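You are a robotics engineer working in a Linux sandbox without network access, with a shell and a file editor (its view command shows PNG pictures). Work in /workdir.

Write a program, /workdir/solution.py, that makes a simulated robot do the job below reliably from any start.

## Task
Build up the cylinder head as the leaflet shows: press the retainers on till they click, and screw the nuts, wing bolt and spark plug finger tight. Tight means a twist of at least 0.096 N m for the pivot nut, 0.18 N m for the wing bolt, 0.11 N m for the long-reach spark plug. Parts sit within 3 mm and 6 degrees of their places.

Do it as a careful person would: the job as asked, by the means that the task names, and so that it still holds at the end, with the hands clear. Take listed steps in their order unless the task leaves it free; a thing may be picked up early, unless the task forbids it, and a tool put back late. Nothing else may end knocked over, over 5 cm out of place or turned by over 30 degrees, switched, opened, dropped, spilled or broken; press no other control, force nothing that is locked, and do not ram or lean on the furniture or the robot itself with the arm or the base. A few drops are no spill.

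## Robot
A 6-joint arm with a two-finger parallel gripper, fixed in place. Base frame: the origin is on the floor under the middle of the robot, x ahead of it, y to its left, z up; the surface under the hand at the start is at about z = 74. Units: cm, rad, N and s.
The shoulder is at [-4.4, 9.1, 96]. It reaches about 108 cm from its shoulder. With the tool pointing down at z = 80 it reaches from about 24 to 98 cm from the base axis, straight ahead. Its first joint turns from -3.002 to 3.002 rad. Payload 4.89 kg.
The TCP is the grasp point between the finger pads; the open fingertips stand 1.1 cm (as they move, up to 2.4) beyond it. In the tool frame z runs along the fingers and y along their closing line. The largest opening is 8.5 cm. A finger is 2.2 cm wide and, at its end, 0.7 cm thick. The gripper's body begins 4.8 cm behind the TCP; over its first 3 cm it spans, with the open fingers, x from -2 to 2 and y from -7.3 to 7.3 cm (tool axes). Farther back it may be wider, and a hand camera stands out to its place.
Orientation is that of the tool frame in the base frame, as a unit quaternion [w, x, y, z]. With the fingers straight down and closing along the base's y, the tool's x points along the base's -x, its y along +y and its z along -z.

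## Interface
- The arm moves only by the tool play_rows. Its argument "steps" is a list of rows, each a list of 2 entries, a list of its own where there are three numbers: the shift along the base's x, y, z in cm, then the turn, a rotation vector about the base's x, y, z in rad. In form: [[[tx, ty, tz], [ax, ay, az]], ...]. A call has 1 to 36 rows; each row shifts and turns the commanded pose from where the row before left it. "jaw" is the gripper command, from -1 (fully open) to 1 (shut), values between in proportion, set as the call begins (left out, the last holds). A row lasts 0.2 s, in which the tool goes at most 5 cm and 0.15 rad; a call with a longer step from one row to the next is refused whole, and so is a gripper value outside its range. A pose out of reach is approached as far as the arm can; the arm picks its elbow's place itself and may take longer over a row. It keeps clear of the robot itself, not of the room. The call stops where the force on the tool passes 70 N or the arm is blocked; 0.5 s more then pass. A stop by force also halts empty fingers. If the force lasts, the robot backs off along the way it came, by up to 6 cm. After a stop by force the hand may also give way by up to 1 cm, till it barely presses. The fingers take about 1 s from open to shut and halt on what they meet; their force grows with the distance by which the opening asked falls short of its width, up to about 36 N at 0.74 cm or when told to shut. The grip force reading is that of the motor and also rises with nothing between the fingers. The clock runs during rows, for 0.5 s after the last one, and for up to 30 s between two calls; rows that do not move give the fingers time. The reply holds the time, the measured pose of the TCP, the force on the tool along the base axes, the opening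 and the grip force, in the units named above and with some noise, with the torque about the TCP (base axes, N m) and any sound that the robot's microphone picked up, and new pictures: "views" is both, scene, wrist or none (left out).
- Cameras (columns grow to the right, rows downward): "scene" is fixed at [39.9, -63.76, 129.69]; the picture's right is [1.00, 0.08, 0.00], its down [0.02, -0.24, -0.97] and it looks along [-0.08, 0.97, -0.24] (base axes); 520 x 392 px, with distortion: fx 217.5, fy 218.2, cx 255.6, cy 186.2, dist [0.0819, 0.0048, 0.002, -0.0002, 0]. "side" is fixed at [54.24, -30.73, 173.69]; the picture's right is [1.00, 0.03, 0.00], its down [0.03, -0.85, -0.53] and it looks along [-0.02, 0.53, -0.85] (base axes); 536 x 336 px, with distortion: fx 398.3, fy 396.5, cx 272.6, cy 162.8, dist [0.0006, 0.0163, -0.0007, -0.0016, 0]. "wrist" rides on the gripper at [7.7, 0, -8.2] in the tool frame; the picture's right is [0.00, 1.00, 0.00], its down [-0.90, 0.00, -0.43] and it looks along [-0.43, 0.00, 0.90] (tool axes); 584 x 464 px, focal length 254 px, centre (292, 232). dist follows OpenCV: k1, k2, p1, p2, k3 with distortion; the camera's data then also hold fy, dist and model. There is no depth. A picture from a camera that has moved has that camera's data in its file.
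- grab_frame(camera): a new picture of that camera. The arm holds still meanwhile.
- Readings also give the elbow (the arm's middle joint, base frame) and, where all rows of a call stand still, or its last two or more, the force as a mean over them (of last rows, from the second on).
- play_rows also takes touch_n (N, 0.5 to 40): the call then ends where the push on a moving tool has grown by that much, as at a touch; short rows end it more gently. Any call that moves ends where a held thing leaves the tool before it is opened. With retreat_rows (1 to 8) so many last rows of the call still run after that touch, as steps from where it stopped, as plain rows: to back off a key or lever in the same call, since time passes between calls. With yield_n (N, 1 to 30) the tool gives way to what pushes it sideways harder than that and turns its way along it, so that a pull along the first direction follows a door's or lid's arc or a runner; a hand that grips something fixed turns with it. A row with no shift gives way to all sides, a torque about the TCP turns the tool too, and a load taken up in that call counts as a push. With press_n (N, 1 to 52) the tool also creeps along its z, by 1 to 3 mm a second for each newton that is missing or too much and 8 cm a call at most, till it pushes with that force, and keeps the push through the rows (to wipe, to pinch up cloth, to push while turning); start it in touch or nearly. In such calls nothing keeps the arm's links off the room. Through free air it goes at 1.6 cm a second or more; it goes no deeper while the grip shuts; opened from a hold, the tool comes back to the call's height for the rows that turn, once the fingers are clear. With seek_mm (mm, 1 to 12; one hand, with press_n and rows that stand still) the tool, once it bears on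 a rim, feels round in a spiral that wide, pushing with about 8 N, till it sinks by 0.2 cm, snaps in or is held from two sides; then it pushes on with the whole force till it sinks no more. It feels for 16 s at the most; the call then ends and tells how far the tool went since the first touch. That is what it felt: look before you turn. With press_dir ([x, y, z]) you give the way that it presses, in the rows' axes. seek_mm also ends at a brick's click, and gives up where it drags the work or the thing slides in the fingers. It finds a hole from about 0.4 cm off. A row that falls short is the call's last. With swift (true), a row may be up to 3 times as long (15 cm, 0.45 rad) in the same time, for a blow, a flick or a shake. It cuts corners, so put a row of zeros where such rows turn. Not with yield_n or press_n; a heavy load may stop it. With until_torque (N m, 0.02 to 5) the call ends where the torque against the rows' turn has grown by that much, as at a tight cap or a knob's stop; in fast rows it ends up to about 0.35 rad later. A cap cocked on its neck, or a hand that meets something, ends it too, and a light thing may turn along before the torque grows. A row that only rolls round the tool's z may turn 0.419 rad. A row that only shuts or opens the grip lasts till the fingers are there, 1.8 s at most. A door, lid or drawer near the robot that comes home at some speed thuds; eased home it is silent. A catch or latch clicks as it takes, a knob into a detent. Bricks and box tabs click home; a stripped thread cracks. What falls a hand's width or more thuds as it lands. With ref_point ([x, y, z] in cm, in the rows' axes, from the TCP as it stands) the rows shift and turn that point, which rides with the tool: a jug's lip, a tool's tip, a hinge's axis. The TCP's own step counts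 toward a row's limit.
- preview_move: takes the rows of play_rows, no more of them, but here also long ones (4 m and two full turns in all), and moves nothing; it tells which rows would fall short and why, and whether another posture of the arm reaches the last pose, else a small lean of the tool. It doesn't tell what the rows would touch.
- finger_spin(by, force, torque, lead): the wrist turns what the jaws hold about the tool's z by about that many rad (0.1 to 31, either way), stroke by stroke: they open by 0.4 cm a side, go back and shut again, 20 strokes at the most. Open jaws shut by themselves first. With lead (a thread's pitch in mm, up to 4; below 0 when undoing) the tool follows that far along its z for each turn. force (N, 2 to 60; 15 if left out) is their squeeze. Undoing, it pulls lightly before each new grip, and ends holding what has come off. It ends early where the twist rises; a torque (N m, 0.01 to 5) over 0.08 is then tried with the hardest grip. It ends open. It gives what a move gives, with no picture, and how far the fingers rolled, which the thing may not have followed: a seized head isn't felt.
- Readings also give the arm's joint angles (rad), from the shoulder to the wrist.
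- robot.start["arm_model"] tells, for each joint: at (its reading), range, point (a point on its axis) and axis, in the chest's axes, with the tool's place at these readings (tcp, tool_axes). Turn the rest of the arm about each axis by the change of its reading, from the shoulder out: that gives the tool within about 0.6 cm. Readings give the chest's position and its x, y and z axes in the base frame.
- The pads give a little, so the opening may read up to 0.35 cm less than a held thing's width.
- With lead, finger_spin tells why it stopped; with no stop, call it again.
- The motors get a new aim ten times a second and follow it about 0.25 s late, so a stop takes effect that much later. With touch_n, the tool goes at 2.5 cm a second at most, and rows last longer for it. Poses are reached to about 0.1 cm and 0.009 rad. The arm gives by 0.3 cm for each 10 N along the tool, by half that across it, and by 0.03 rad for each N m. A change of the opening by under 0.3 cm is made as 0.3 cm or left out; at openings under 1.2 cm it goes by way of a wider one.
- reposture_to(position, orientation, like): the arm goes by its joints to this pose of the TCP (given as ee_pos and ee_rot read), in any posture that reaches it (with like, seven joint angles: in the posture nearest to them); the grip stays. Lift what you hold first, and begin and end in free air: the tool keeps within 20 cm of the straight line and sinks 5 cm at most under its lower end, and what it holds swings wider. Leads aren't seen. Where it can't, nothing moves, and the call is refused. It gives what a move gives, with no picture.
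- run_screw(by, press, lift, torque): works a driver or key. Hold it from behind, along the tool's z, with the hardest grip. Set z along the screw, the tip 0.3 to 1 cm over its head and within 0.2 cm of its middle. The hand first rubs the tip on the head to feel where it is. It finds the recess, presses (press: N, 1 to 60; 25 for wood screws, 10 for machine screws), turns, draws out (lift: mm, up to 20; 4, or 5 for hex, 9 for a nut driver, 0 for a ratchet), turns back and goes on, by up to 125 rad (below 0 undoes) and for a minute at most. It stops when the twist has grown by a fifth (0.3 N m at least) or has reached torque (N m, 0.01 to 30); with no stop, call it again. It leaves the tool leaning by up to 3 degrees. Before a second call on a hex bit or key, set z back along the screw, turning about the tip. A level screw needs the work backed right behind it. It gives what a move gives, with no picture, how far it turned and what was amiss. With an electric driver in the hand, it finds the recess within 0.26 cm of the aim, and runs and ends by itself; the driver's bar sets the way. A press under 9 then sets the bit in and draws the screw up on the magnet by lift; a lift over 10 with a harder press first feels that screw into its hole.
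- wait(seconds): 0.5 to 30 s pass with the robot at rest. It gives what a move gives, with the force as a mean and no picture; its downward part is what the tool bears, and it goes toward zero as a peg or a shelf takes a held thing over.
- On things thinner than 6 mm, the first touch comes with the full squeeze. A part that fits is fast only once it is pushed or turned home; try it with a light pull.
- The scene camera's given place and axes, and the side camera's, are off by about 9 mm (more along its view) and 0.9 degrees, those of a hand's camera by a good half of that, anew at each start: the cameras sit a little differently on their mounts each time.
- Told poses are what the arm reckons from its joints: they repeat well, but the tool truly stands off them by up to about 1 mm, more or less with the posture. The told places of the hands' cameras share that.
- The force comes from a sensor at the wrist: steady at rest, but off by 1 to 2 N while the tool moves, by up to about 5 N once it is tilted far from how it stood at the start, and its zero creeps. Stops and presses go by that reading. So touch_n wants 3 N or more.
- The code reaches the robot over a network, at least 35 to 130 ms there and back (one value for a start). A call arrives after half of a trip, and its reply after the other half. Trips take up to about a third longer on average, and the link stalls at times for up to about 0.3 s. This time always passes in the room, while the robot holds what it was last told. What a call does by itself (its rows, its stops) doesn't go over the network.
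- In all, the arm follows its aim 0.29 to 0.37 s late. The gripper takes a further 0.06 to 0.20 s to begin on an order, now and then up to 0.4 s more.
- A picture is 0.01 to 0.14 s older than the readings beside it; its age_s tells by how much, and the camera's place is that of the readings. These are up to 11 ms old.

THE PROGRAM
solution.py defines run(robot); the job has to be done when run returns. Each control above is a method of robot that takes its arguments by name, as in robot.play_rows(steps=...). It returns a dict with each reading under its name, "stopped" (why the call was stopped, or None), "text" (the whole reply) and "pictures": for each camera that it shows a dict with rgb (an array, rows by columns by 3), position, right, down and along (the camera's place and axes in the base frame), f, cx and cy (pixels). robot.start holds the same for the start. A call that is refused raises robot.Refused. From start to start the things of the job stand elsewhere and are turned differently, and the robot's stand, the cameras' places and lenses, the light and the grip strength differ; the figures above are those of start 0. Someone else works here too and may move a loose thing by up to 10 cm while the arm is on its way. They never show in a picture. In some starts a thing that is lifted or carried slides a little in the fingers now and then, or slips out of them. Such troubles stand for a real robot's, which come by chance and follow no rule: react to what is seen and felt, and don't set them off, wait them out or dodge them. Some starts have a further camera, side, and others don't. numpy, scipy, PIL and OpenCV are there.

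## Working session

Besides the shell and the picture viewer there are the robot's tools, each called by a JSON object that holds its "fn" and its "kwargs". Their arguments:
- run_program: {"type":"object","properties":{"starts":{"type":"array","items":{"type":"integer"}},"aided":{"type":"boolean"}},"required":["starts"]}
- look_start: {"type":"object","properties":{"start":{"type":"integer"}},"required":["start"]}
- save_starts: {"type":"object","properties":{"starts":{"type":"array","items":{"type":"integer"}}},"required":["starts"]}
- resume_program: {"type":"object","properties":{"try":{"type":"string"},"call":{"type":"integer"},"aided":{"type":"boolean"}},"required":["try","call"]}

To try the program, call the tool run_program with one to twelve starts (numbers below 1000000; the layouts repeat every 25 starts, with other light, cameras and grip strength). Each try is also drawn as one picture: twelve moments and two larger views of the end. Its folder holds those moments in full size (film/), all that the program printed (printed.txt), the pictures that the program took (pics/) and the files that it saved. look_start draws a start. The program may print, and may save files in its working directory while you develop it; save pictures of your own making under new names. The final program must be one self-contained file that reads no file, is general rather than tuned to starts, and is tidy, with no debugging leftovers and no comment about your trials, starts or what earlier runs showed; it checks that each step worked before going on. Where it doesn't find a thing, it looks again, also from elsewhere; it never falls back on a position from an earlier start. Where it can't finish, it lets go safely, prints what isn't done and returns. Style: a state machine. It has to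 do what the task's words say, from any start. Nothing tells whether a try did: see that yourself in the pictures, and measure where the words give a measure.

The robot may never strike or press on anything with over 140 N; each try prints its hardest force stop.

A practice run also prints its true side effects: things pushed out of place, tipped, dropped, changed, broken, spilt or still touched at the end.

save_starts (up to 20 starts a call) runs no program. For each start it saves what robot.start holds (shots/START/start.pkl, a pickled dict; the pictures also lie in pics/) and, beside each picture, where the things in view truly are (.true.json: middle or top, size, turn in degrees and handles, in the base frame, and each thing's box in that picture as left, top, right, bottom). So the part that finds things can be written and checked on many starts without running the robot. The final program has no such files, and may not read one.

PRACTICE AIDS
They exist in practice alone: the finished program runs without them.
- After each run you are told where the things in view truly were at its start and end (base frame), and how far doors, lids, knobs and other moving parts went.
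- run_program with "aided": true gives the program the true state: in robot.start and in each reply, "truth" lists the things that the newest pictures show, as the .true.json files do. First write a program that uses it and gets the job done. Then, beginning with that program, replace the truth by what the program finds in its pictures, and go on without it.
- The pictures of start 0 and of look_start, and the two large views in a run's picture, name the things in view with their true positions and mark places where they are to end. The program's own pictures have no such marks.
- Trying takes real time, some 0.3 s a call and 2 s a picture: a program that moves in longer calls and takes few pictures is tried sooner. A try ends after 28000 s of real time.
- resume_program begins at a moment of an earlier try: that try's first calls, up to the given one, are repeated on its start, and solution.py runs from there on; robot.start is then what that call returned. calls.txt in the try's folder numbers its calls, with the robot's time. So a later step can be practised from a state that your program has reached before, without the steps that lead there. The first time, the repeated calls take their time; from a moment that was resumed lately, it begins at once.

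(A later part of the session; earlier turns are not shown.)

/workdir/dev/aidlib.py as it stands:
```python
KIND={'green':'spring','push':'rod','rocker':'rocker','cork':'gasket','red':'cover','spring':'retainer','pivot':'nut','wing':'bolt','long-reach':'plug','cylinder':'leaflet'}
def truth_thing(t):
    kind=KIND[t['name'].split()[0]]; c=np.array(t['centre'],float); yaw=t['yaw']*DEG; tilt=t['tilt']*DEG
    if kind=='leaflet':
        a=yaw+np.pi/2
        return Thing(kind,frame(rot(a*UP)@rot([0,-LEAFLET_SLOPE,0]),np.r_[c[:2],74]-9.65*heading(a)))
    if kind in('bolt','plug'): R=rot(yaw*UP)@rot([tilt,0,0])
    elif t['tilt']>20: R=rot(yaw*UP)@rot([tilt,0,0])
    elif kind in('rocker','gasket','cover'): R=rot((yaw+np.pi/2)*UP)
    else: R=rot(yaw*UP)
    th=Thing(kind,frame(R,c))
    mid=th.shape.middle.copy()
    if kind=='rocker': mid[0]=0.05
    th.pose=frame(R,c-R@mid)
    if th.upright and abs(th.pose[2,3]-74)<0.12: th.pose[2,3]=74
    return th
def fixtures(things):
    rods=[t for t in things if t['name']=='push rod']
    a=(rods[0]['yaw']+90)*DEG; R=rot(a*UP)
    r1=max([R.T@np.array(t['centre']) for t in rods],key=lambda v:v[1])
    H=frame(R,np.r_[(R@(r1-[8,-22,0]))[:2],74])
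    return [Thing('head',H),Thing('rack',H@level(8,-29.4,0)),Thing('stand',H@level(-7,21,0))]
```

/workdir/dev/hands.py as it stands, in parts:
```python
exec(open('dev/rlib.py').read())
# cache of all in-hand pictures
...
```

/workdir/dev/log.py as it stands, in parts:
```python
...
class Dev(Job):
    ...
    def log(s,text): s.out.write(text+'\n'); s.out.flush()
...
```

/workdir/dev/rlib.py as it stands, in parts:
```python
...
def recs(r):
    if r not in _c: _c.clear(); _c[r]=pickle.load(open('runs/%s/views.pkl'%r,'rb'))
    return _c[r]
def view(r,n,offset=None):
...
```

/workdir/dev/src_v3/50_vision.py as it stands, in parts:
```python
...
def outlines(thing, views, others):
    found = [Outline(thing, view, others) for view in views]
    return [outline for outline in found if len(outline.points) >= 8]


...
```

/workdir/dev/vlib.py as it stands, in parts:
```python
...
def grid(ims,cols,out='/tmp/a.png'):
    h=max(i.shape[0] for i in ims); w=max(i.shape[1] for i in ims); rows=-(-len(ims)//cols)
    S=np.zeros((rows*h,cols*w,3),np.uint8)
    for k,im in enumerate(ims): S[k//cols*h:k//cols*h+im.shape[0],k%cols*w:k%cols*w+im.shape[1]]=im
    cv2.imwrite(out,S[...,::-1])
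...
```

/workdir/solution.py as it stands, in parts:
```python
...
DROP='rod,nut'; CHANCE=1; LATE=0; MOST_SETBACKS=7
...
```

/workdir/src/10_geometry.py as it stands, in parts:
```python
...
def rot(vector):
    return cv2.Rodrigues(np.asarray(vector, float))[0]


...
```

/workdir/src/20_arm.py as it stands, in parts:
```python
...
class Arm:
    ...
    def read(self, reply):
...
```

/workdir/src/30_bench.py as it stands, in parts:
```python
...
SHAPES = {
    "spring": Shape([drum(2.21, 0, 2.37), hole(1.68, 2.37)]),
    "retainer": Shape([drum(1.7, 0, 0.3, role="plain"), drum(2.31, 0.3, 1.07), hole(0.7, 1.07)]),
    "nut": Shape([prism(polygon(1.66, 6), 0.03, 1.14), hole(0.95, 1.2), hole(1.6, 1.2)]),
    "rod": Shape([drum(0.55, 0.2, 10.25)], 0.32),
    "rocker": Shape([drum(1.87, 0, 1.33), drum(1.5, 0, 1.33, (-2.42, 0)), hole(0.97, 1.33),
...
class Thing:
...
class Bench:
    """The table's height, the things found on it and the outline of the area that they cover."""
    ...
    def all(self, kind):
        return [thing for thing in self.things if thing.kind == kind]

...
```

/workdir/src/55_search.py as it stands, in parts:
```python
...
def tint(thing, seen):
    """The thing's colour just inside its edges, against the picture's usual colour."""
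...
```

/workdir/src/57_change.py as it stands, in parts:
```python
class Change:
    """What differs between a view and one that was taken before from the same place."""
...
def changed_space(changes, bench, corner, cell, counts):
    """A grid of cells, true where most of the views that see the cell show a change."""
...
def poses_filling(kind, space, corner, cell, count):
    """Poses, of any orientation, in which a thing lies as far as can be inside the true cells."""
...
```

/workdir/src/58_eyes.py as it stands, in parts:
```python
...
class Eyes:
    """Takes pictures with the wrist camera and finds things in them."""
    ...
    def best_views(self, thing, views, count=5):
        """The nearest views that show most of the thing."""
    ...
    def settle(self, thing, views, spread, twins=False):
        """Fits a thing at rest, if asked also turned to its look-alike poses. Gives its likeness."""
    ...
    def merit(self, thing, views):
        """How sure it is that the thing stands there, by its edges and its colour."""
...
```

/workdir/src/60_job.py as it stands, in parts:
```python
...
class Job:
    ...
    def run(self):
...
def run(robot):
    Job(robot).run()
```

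{"fn": "run_program", "kwargs": {"starts": [400,401,403,404], "aided": true}}

```text
start 400: the program ran to its end; ended at 1667 s after 679 calls; force stops 0; side effects: none; picture: runs/034_start400/film.png
truly, at the start (base frame, cm): green valve spring middle [75.7, 4.5, 75.2], turned 123.0 degrees; push rod middle [75.0, 29.7, 79.2], turned -45.0 degrees; rocker arm middle [62.8, 48.8, 74.7], turned -51.0 degrees; green valve spring middle [35.9, 28.8, 75.2], turned -144.0 degrees; push rod middle [78.1, 26.5, 79.2], turned -45.0 degrees; rocker arm middle [68.6, 42.4, 74.7], turned 113.0 degrees; cork cover gasket middle [33.3, 50.0, 75.5], turned -46.0 degrees; red rocker cover middle [39.6, 67.1, 78.0], turned 28.0 degrees; spring retainer middle [66.8, 20.0, 74.5], turned -3.0 degrees; pivot nut middle [68.6, 26.3, 74.6], turned 177.0 degrees; spring retainer middle [65.8, 30.2, 74.5], turned -15.0 degrees; pivot nut middle [72.4, 22.2, 74.6], turned -101.0 degrees; wing bolt middle [90.0, 22.8, 74.7], turned 177.0 degrees; long-reach spark plug middle [81.7, 6.2, 75.0], turned -138.0 degrees
truly, at the end (base frame, cm): green valve spring middle [75.7, 4.5, 75.2], turned 123.0 degrees; push rod middle [53.8, 36.1, 82.7], turned -17.0 degrees; rocker arm middle [55.6, 37.8, 88.3], turned -45.0 degrees; green valve spring middle [35.9, 28.8, 75.2], turned -144.0 degrees; push rod middle [50.1, 39.7, 82.7], turned 18.0 degrees; rocker arm middle [51.9, 41.4, 88.3], turned -49.0 degrees; cork cover gasket middle [33.3, 50.0, 75.5], turned -46.0 degrees; red rocker cover middle [39.6, 67.1, 78.0], turned 28.0 degrees; spring retainer middle [66.8, 20.0, 74.5], turned -3.0 degrees; pivot nut middle [55.6, 37.8, 89.6], turned 179.0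 degrees; spring retainer middle [66.1, 29.9, 74.5], turned -10.0 degrees; pivot nut middle [51.1, 38.2, 84.6], turned -2.0 degrees; wing bolt middle [90.0, 22.8, 74.7], turned 177.0 degrees; long-reach spark plug middle [60.1, 33.2, 84.6], turned 134.0 degrees; cylinder head leaflet middle [76.7, 57.1, 87.3], turned -45.0 degrees
solution.py:836: RuntimeWarning: invalid value encountered in arcsin
  slope = np.arcsin(closing[2]) if abs(closing[2]) > 0.15 else 0.0
left 0 calls 679 cpu 69 |

start 401: the program ran to its end; ended at 1772 s after 774 calls; force stops 0; side effects: none; picture: runs/034_start401/film.png
truly, at the start (base frame, cm): green valve spring middle [59.6, -33.2, 75.2], turned -158.0 degrees; push rod middle [79.0, -42.0, 79.2], turned -90.0 degrees; rocker arm middle [64.6, -39.5, 74.7], turned 96.0 degrees; green valve spring middle [60.5, -45.9, 75.2], turned 30.0 degrees; push rod middle [79.0, -46.5, 79.2], turned -90.0 degrees; rocker arm middle [86.0, -55.4, 74.7], turned 4.0 degrees; cork cover gasket middle [64.0, 1.0, 75.5], turned -90.0 degrees; red rocker cover middle [81.7, 6.2, 78.0], turned 118.0 degrees; spring retainer middle [50.5, -29.9, 74.5], turned -67.0 degrees; pivot nut middle [62.0, -57.7, 74.6], turned 73.0 degrees; spring retainer middle [87.3, -45.1, 74.5], turned 55.0 degrees; pivot nut middle [71.6, -38.6, 74.6], turned 125.0 degrees; wing bolt middle [79.8, -23.0, 74.7], turned -6.0 degrees; long-reach spark plug middle [78.6, -62.1, 75.0], turned -106.0 degrees
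truly, at the end (base frame, cm): 
left 0 calls 774 cpu 64 | rod/seat 53 calls | rod/seat 53 calls | rod/seat 25 calls

start 403: the program ran to its end; ended at 1538 s after 622 calls; force stops 0; side effects: none; picture: runs/034_start403/film.png
truly, at the start (base frame, cm): green valve spring middle [39.8, -5.4, 75.2], turned 104.0 degrees; push rod middle [69.0, -32.0, 79.2], turned -90.0 degrees; rocker arm middle [41.6, -38.1, 74.7], turned -180.0 degrees; green valve spring middle [51.5, -22.4, 75.2], turned 40.0 degrees; push rod middle [69.0, -36.5, 79.2], turned -90.0 degrees; rocker arm middle [74.8, -47.4, 74.7], turned -139.0 degrees; cork cover gasket middle [54.3, 10.9, 75.5], turned -90.0 degrees; red rocker cover middle [72.6, 14.1, 78.0], turned 128.0 degrees; spring retainer middle [54.0, -55.0, 74.5], turned -94.0 degrees; pivot nut middle [48.1, -9.2, 74.6], turned -81.0 degrees; spring retainer middle [42.7, -16.4, 74.5], turned 36.0 degrees; pivot nut middle [58.5, -39.2, 74.6], turned -91.0 degrees; wing bolt middle [44.2, -49.3, 74.7], turned -150.0 degrees; long-reach spark plug middle [67.9, -14.7, 75.8], turned -175.0 degrees
truly, at the end (base frame, cm): green valve spring middle [39.8, -5.4, 75.2], turned 104.0 degrees; push rod middle [58.6, -12.6, 82.7], turned -157.0 degrees; rocker arm middle [61.0, -12.6, 88.3], turned -90.0 degrees; green valve spring middle [51.5, -22.4, 75.2], turned 40.0 degrees; push rod middle [58.6, -7.4, 82.7], turned 142.0 degrees; rocker arm middle [61.0, -7.4, 88.3], turned -90.0 degrees; cork cover gasket middle [54.3, 10.9, 75.5], turned -90.0 degrees; red rocker cover middle [72.6, 14.1, 78.0], turned 128.0 degrees; spring retainer middle [54.0, -55.0, 74.5], turned -94.0 degrees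; pivot nut middle [61.0, -12.6, 89.6], turned -160.0 degrees; spring retainer middle [42.7, -16.4, 74.5], turned 36.0 degrees; pivot nut middle [61.0, -7.4, 89.6], turned -45.0 degrees; wing bolt middle [44.2, -49.3, 74.7], turned -150.0 degrees; long-reach spark plug middle [61.0, -19.0, 84.6], turned 89.0 degrees; cylinder head leaflet middle [88.0, -19.3, 87.3], turned -88.0 degrees
left 0 calls 622 cpu 67 |

start 404: the program ran to its end; ended at 1439 s after 649 calls; force stops 0; side effects: none; picture: runs/034_start404/film.png
truly, at the start (base frame, cm): green valve spring middle [50.0, 64.5, 75.2], turned 147.0 degrees; push rod middle [64.3, 40.3, 79.2], turned -45.0 degrees; rocker arm middle [68.2, 21.9, 74.7], turned 65.0 degrees; green valve spring middle [59.9, 46.2, 75.2], turned 112.0 degrees; push rod middle [67.5, 37.1, 79.2], turned -45.0 degrees; rocker arm middle [41.3, 30.7, 74.7], turned -103.0 degrees; cork cover gasket middle [23.3, 60.1, 75.5], turned -45.0 degrees; red rocker cover middle [35.4, 69.7, 78.0], turned 25.0 degrees; spring retainer middle [51.9, 25.4, 74.5], turned -97.0 degrees; pivot nut middle [70.0, 14.6, 74.6], turned -90.0 degrees; spring retainer middle [62.6, 27.5, 74.5], turned -71.0 degrees; pivot nut middle [80.1, 41.9, 74.6], turned -135.0 degrees; wing bolt middle [55.4, 36.6, 74.7], turned 125.0 degrees; long-reach spark plug middle [66.6, 32.6, 75.0], turned 35.0 degrees
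truly, at the end (base frame, cm): green valve spring middle [50.0, 64.5, 75.2], turned 147.0 degrees; push rod middle [43.3, 38.2, 74.9], turned -57.0 degrees; rocker arm middle [41.3, 52.0, 88.3], turned -45.0 degrees; green valve spring middle [59.9, 46.2, 75.2], turned 112.0 degrees; push rod middle [43.2, 46.6, 82.7], turned -31.0 degrees; rocker arm middle [44.9, 48.4, 88.3], turned -42.0 degrees; cork cover gasket middle [23.3, 60.1, 75.5], turned -45.0 degrees; red rocker cover middle [35.4, 69.7, 78.0], turned 25.0 degrees; spring retainer middle [51.9, 25.4, 74.5], turned -97.0 degrees; pivot nut middle [41.3, 52.0, 89.6], turned -45.0 degrees; spring retainer middle [62.6, 27.5, 74.5], turned -71.0 degrees; pivot nut middle [45.0, 48.4, 89.6], turned -105.0 degrees; wing bolt middle [55.4, 36.6, 74.7], turned 125.0 degrees; long-reach spark plug middle [49.5, 43.8, 84.6], turned 134.0 degrees; cylinder head leaflet middle [65.7, 69.9, 87.3], turned -45.0 degrees
left 0 calls 649 cpu 62 |
```

```bash
cd /workdir; cat > dev/story.sh <<'E'
#!/bin/bash
# story.sh run... : the events round drops and setbacks
for r in "$@"; do echo "--- $r"; awk '/^(DROP|NOTE)/{on=1} on&&/^(DROP|NOTE|STOCK|PLAN|INS |GIVEUP|INSP|CONF .* False|== compare|Traceback|.*Error)/{print} /^INSP/{on=0}' /workdir/runs/*$r/log.txt | grep -v "heard: thud\|NOTE search" | sed 's/ cpu [0-9.]*//; s/ open [0-9.]*//; s/ MISSING//; s/ rot(.*//; s/ calls//; s/\(\.[0-9]\)[0-9]/\1/g; s/the //g' | uniq | cut -c1-${W:-110} | tr '\n' '|' | sed 's/|DROP/\nDROP/g; s/|/ | /g'; echo; done
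E
chmod +x dev/story.sh; dev/story.sh 034_start400 034_start401 034_start403 034_start404
```

```text
--- 034_start400
DROP rod 22/29 from (-12.1,-0.7,15.3) lands [('(-14.0,-0.7,0.3)', 90)] | NOTE put(rod): dropped | STOCK rod 0.5 (44.0,29.0,74.2) [] | == compare #78 rod | PLAN rod -> table hold 1 tilt 0 cost 0.4 | INS rod table 4 d(0.0,-0.0,-0.4) | PLAN rod -> seat hold 1 tilt 45 cost 0.2 | INS rod seat 8 d(-0.2,-0.0,0.5) | INSP rod like 0.4 off(-0.0,0.0,0.0)
DROP rod 23/32 from (-13.6,3.8,11.4) lands [('(-12.2,2.9,0.3)', 90)] | NOTE put(rod): dropped | STOCK rod 0.6 (42.5,32.7,74.2) [] | == compare #146 rod | PLAN rod -> table hold 2 tilt 0 cost 0.6 | INS rod table 4 d(-0.0,-0.0,0.0) | PLAN rod -> seat hold 1 tilt 45 cost 0.2 | INS rod seat 9 d(-0.2,-0.1,0.3) | INSP rod like 0.5 off(-0.0,0.0,0.1) | STOCK rocker 0.2 (49.3,12.6,74.7) [] | == compare #265 rocker | PLAN rocker -> table hold 3 tilt 24 cost 2.2 | PLAN rocker -> table hold 3 tilt 36 cost 3.0 | INS rocker table 4 d(0.0,-0.0,0.1) | PLAN rocker -> seat hold 0 tilt 0 cost 0.0 | NOTE fetch(rocker): fingers did not close on rocker arm | PLAN rocker -> seat hold 0 tilt 0 cost 0.0 | NOTE fetch(rocker): fingers did not close on rocker arm | PLAN rocker -> table hold 3 tilt 0 cost 0.6 | INS rocker table 4 d(-0.0,0.0,-0.3) | PLAN rocker -> seat hold 0 tilt 0 cost 0.0 | NOTE fetch(rocker): fingers did not close on rocker arm | PLAN rocker -> seat hold 0 tilt 0 cost 0.7 | PLAN rocker -> seat hold 0 tilt 0 cost 0.4 | NOTE fetch(rocker): fingers did not close on rocker arm | PLAN rocker -> table hold 3 tilt 0 cost 0.6 | CONF rocker False like 0.1 moved(0.0,0.0,0.0) err (-0.0,0.0,-0.2) tilt 0/90 | STOCK rocker 0.4 (51.6,20.5,74.8) [] | == compare #357 rocker | PLAN rocker -> table hold 3 tilt 24 cost 2.2 | INS rocker table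 4 d(0.0,0.0,0.1) | PLAN rocker -> seat hold 0 tilt 0 cost 0.0 | INS rocker seat 4 d(0.0,0.0,0.0) | INSP rocker like 0.6 off(0.0,0.0,0.0)
DROP nut 20/21 from (0.0,-2.6,18.2) lands [('(0.0,-2.5,16.4)', 0)] | NOTE put(nut): dropped | INSP nut like 0.7 off(-0.0,0.0,0.7) | NOTE check(nut): pivot nut is not fast | INSP nut like 0.7 off(0.0,0.0,0.0)
DROP nut 26/29 from (0.0,2.5,19.3) lands [('(-2.8,0.8,10.6)', 180)] | NOTE put(nut): dropped | INSP nut like 0.2 off(0.1,0.0,-0.3) | NOTE check(nut): pivot nut is not fast | NOTE fasten(nut): pivot nut is not on its thread | INSP nut like 0.2 off(0.1,0.0,-0.3) | STOCK nut 0.3 (64.6,31.3,74.7) [] | == compare #547 nut | PLAN nut -> table hold 3 tilt 24 cost 4.1 | PLAN nut -> table hold 3 tilt 36 cost 3.6 | PLAN nut -> table hold 3 tilt 36 cost 3.4 | NOTE fetch(nut): fingers did not close on pivot nut | PLAN nut -> table hold 3 tilt 24 cost 3.9 | PLAN nut -> table hold 3 tilt 24 cost 3.1 | NOTE fetch(nut): fingers did not close on pivot nut | PLAN nut -> table hold 3 tilt 24 cost 3.9 | CONF nut False like -0.0 moved(-0.1,-0.1,-0.0) err (12.8,-6.6,-9.5) tilt 98/180 | STOCK nut 0.1 (81.1,13.4,74.9) [] | == compare #581 nut | GIVEUP nut pivot nut is lost | PLAN plug -> seat hold 1 tilt 45 cost 0.0 | INS plug seat 4 d(-0.0,0.0,-0.0) | INSP plug like 0.5 off(-0.0,-0.0,-0.0) | 
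--- 034_start401
DROP rod 22/30 from (-12.3,0.5,13.5) lands [('(-10.9,-1.4,0.7)', 85)] | NOTE put(rod): dropped | STOCK rod 0.6 (59.9,-21.1,74.2) [] | == compare #78 rod | PLAN rod -> seat hold 1 tilt 38 cost 1.7 | INS rod seat 53 d(-0.2,-0.3,7.2) | NOTE put(rod): push rod did not go into its place | INS rod seat 53 d(-0.2,-0.4,7.6) | NOTE put(rod): push rod did not go into its place | INS rod seat 25 d(0.1,0.1,0.2) | INSP rod like 0.4 off(0.0,-0.0,0.0)
DROP rod 30/32 from (-2.4,2.6,22.8) lands [] | NOTE put(rod): dropped | INSP rod like 0.0 off(-0.0,-0.0,-0.0) | STOCK rod 0.3 (60.0,-21.4,74.2) [] | == compare #264 rod | PLAN rod -> seat hold 1 tilt 52 cost 0.9 | PLAN rod -> seat hold 1 tilt 52 cost 0.8 | INS rod seat 5 d(0.0,-0.0,0.2) | INSP rod like 0.3 off(-0.0,0.0,0.0) | STOCK rocker 0.4 (69.5,-34.3,74.6) [] | == compare #302 rocker | PLAN rocker -> table hold 3 tilt 12 cost 1.4 | INS rocker table 4 d(0.0,-0.0,-0.3) | PLAN rocker -> seat hold 0 tilt 0 cost 0.0 | INS rocker seat 4 d(0.0,-0.0,0.0) | INSP rocker like 0.6 off(0.0,-0.0,0.0)
DROP nut 2/21 from (5.2,-17.5,6.1) lands [] | NOTE put(nut): dropped | STOCK nut 0.4 (71.5,-38.5,74.6) [] | == compare #408 nut | PLAN nut -> seat hold 0 tilt 0 cost 0.0 | INS nut seat 4 d(-0.0,0.0,0.2) | INSP nut like 0.7 off(0.0,-0.0,-0.0)
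DROP nut 11/29 from (-11.5,-14.9,4.9) lands [] | NOTE put(nut): dropped | STOCK nut 0.3 (57.9,-41.5,74.7) [] | == compare #538 nut | PLAN nut -> table hold 3 tilt 36 cost 3.0 | INS nut table 4 d(-0.0,-0.0,0.6) | PLAN nut -> seat hold 0 tilt 0 cost 0.0 | NOTE fetch(nut): fingers did not close on pivot nut | PLAN nut -> seat hold 2 tilt 0 cost 0.0 | PLAN nut -> seat hold 1 tilt 0 cost 0.0 | CONF nut False like 0.1 moved(-0.0,0.0,-0.0) err - | STOCK nut 0.5 (55.8,-37.8,74.8) [] | == compare #583 nut | PLAN nut -> table hold 3 tilt 36 cost 3.0 | INS nut table 4 d(0.0,-0.0,0.0) | PLAN nut -> seat hold 0 tilt 0 cost 0.0 | INS nut seat 4 d(0.0,0.0,0.1) | INSP nut like 0.7 off(0.0,0.0,0.0) | 
--- 034_start403
STOCK  ['plug'] | PLAN rod -> seat hold 0 tilt 0 cost 0.0
DROP rod 14/29 from (-16.5,-3.4,9.4) lands [('(-16.7,-2.2,0.2)', 90)] | NOTE put(rod): dropped | STOCK rod 0.5 (44.3,-12.1,74.3) ['plug'] | == compare #111 rod | PLAN rod -> table hold 1 tilt 0 cost 0.4 | INS rod table 4 d(0.0,0.0,-0.3) | PLAN rod -> seat hold 1 tilt 38 cost 0.7 | INS rod seat 9 d(-0.1,0.1,0.3) | INSP rod like 0.4 off(-0.0,0.0,0.0)
DROP rod 15/32 from (-15.5,-3.8,9.3) lands [('(-15.2,-4.2,0.2)', 90)] | NOTE put(rod): dropped | STOCK rod 0.6 (45.9,-14.2,74.3) ['plug'] | == compare #180 rod | PLAN rod -> seat hold 1 tilt 38 cost 0.7 | PLAN rod -> seat hold 1 tilt 45 cost 0.2 | INS rod seat 5 d(0.0,-0.0,0.0) | INSP rod like 0.3 off(0.0,-0.0,0.4) | NOTE check(rod): push rod does not sit right | PLAN rod -> seat hold 0 tilt 0 cost 0.0 | INS rod seat 5 d(-0.0,-0.0,0.2) | INSP rod like 0.3 off(-0.0,-0.0,0.0)
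DROP nut 14/16 from (0.0,-2.5,18.1) lands [('(-13.0,-4.2,0.5)', 0)] | NOTE put(nut): dropped | INSP nut like 0.2 off(-0.0,-0.1,-0.3) | STOCK plug 0.4 (68.0,-14.7,75.6); nut 0.5 (48.0,-14.2,74.6) [] | == compare #315 nut | PLAN nut -> seat hold 0 tilt 0 cost 0.0 | INS nut seat 4 d(-0.0,0.0,0.1) | INSP nut like 0.6 off(0.0,-0.0,0.0)
DROP nut 25/26 from (-0.0,2.5,18.1) lands [('(-0.0,2.6,16.3)', 0)] | NOTE put(nut): dropped | INSP nut like 0.6 off(0.0,-0.0,0.8) | NOTE check(nut): pivot nut is not fast | INSP nut like 0.6 off(0.0,-0.0,0.0) | 
--- 034_start404
DROP rod 14/21 from (-9.7,-3.9,16.5) lands [('(-6.7,-9.0,6.1)', 0)] | NOTE put(rod): dropped | STOCK  ['rod'] | == compare #80 rod | PLAN rod -> seat hold 0 tilt 0 cost 0.0 | INS rod seat 5 d(0.1,0.0,0.1) | INSP rod like 0.3 off(0.0,-0.0,0.4) | NOTE check(rod): push rod does not sit right | PLAN rod -> seat hold 0 tilt 0 cost 0.0 | INS rod seat 5 d(0.0,-0.1,0.2) | INSP rod like 0.3 off(-0.0,-0.0,0.4) | NOTE check(rod): push rod does not sit right | PLAN rod -> seat hold 0 tilt 0 cost 0.0 | CONF rod False like -0.0 moved(-0.0,0.0,-0.0) err (-0.1,0.1,0.4) tilt 1/0 | STOCK rod 0.6 (43.1,38.0,74.2) ['rod'] | == compare #164 rod | NOTE fetch(rod): push rod cannot be taken where it is | GIVEUP rod push rod cannot be taken where it is | NOTE fetch(rod): push rod cannot be taken where it is | GIVEUP rod push rod cannot be taken where it is | PLAN rocker -> seat hold 0 tilt 0 cost 1.7 | INS rocker seat 4 d(0.0,-0.0,0.0) | INSP rocker like 0.6 off(0.0,0.0,0.0)
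DROP nut 15/24 from (6.7,-8.9,16.8) lands [('(9.3,-11.4,0.6)', 0)] | NOTE put(nut): dropped | STOCK nut 0.4 (57.7,48.8,74.5); rod 0.3 (68.5,39.1,74.2) [] | == compare #282 nut | PLAN nut -> table hold 0 tilt 24 cost 4.2 | PLAN nut -> table hold 3 tilt 0 cost 3.6 | PLAN nut -> table hold 3 tilt 0 cost 3.4 | INS nut table 4 d(-0.0,-0.0,-0.3) | PLAN nut -> seat hold 1 tilt 0 cost 0.0 | PLAN nut -> seat hold 1 tilt 0 cost 0.3 | INS nut seat 4 d(0.0,-0.0,0.1) | INSP nut like 0.6 off(0.0,-0.0,0.0)
DROP nut 9/31 from (-11.2,-26.2,4.9) lands [('(-12.1,-33.1,0.6)', 0)] | NOTE put(nut): dropped | STOCK nut 0.2 (57.8,18.3,74.5) [] | == compare #443 nut | PLAN nut -> seat hold 0 tilt 0 cost 0.0 | INS nut seat 4 d(0.0,-0.0,0.2) | INSP nut like 0.6 off(0.0,-0.0,-0.0) | 
```

```bash
cd /workdir; cat >> dev/rlib.py <<'E'
def changes_at(r,n):
    """Changes of the compare state that began at call n."""
    R=recs(r); after=[]
    for d in R:
        if d['n']>n:
            if d['state']!='compare': break
            after.append(d)
    out=[]; b=Bench(after[0]['table']); V=[view(r,d['n']) for d in after]; b.things=V[0].things
    for d,v in zip(after,V):
        c=[x for x in R if x['n']<n and x['state'] in('check','survey') and np.linalg.norm(x['pose']-d['pose'])<.35]
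        ok=[x for x in c if x['state']=='survey' or R[R.index(x) if 0 else [y['n'] for y in R].index(x['n'])]]
        ref=None
        for x in c[::-1]:
            nxt=[y for y in R if y['n']>x['n'] and y['state'] not in('check','survey','orient')][0]
            if x['state']=='survey' or nxt['state']=='look': ref=x; break
        st=view(r,nxt['n']); bv=view(r,ref['n'],v.camera.offset)
        if ref['state']=='survey': bv.camera=v.camera
        ch=Change(bv,st.things,v,b); ch.before=bv; out.append(ch)
    return out,b
def true_part(r,n,kind,b):
    T={}
    for d in recs(r):
        if n-12<d['n']<n+30 and d['state'] in('search','compare'):
            for t in d['truth']:
                if KIND.get(t['name'].split()[0])==kind and all(np.linalg.norm(t['centre']-x.middle)>.7 for x in b.all(kind)): T=t
    return T
E
cat > /tmp/t3.py <<'E'
exec(open('dev/rlib.py').read())
r,n,kind=sys.argv[1],int(sys.argv[2]),sys.argv[3]
C,b=changes_at(r,n); T=true_part(r,n,kind,b); print(T and (T['centre'],T['tilt']),len(C))
ims=[]
for c in C[:int(sys.argv[4])]:
    im=c.view.rgb.copy(); im[c.valid==0]//=2
    cv2.drawContours(im,cv2.findContours(c.mask,cv2.RETR_LIST,cv2.CHAIN_APPROX_NONE)[0],-1,(0,255,255),1)
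    ims.append(cv2.resize(im,None,fx=.8,fy=.8,interpolation=cv2.INTER_AREA))
grid(ims,3)
E
python /tmp/t3.py 034_start404 80 rod 6
```

```text
([44.7, 39.1, 80.0], 0) 7
```

View /tmp/a.png

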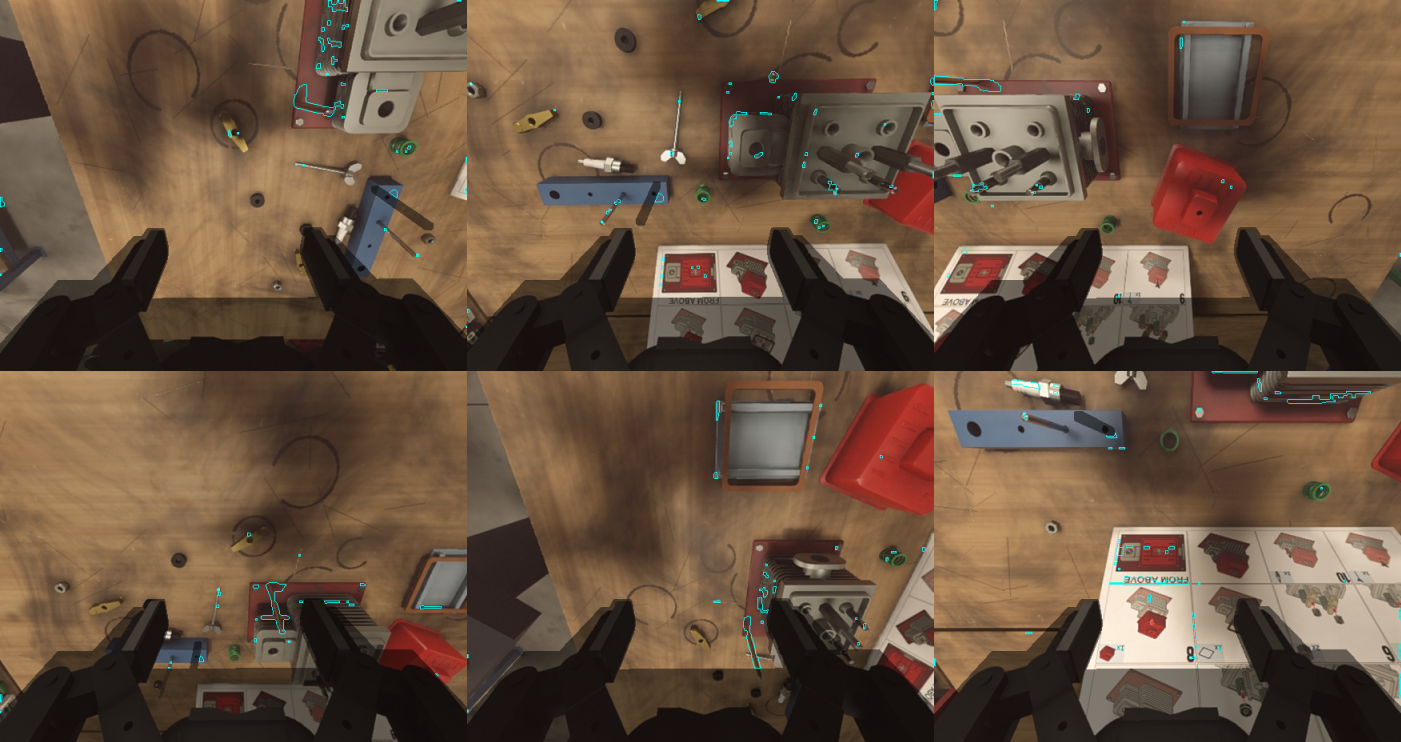

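```bash
cd /workdir; cat > /tmp/t4.py <<'E'
exec(open('dev/rlib.py').read())
for r,n,kind in zip(sys.argv[1::3],sys.argv[2::3],sys.argv[3::3]):
    n=int(n); C,b=changes_at(r,n); T=true_part(r,n,kind,b); print(T and (T['centre'],T['tilt']),len(C))
    centre=np.array(T['centre'])+(2,2,0); t0=time.time()
    cell, counts = 0.35, (140, 140, 70)
    corner = np.r_[centre[:2] - cell * counts[0] / 2, b.table + 0.15]
    space=changed_space(C,b,corner,cell,counts); P=corner+cell*np.argwhere(space); print('cells',len(P),'near',(np.linalg.norm(P-T['centre'],axis=1)<SHAPES[kind].radius+.5).sum(),time.time()-t0)
    E=Eyes(None,b); views=[c.view for c in C]
    for c in C: c.view.field*=cv2.dilate(c.mask,None)[...,None]
    poses=poses_filling(kind,space,corner,cell,20); print(time.time()-t0)
    for pose in poses[:8]:
        t=Thing(kind,pose); t.askew=True; m=t.middle; close=E.best_views(t,views); l=E.settle(t,close,.3); seen=outlines(t,close,b.things)
        print(m-T['centre'],t.middle-T['centre'],'tilt %.0f like %.2f merit %.2f'%(np.degrees(np.arccos(t.pose[2,2])),l,E.merit(t,close)),tint(t,seen),len(seen))
E
python /tmp/t4.py 034_start404 80 rod 034_start400 581 nut
```

```text
([44.7, 39.1, 80.0], 0) 7
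cells 300 near 251 0.46540212631225586
0.7438719272613525
[-0.17  0.19 -0.52] [-0.08  0.11 -0.12] tilt 180 like 0.56 merit 0.17 [ 0.08  0.   -0.47] 5
[-0.26  0.12 -0.27] [-0.08  0.11 -0.06] tilt 0 like 0.57 merit 0.18 [ 0.07 -0.   -0.45] 5
[-0.12  0.03 -0.22] [-0.08  0.11 -0.02] tilt 180 like 0.57 merit 0.18 [ 0.07 -0.   -0.44] 5
[-0.01  0.15  0.38] [-0.07  0.11  0.11] tilt 0 like 0.53 merit 0.18 [ 0.07  0.01 -0.43] 4
[-0.23  0.09 -0.27] [-0.08  0.11 -0.04] tilt 0 like 0.57 merit 0.18 [ 0.07 -0.   -0.43] 5
[-0.36  0.09 -0.27] [-0.08  0.11 -0.05] tilt 0 like 0.58 merit 0.18 [ 0.07 -0.   -0.45] 5
[-0.24  0.08 -0.21] [-0.08  0.11 -0.04] tilt 0 like 0.57 merit 0.18 [ 0.07 -0.   -0.44] 5
[-0.17  0.04 -0.5 ] [-0.08  0.11 -0.11] tilt 180 like 0.57 merit 0.16 [ 0.08 -0.   -0.47] 5Traceback (most recent call last):
  File "/tmp/t4.py", line 3, in <module>
    n=int(n); C,b=changes_at(r,n); T=true_part(r,n,kind,b); print(T and (T['centre'],T['tilt']),len(C))
                  ~~~~~~~~~~^^^^^
  File "<string>", line 37, in changes_at
IndexError: list index out of range
```

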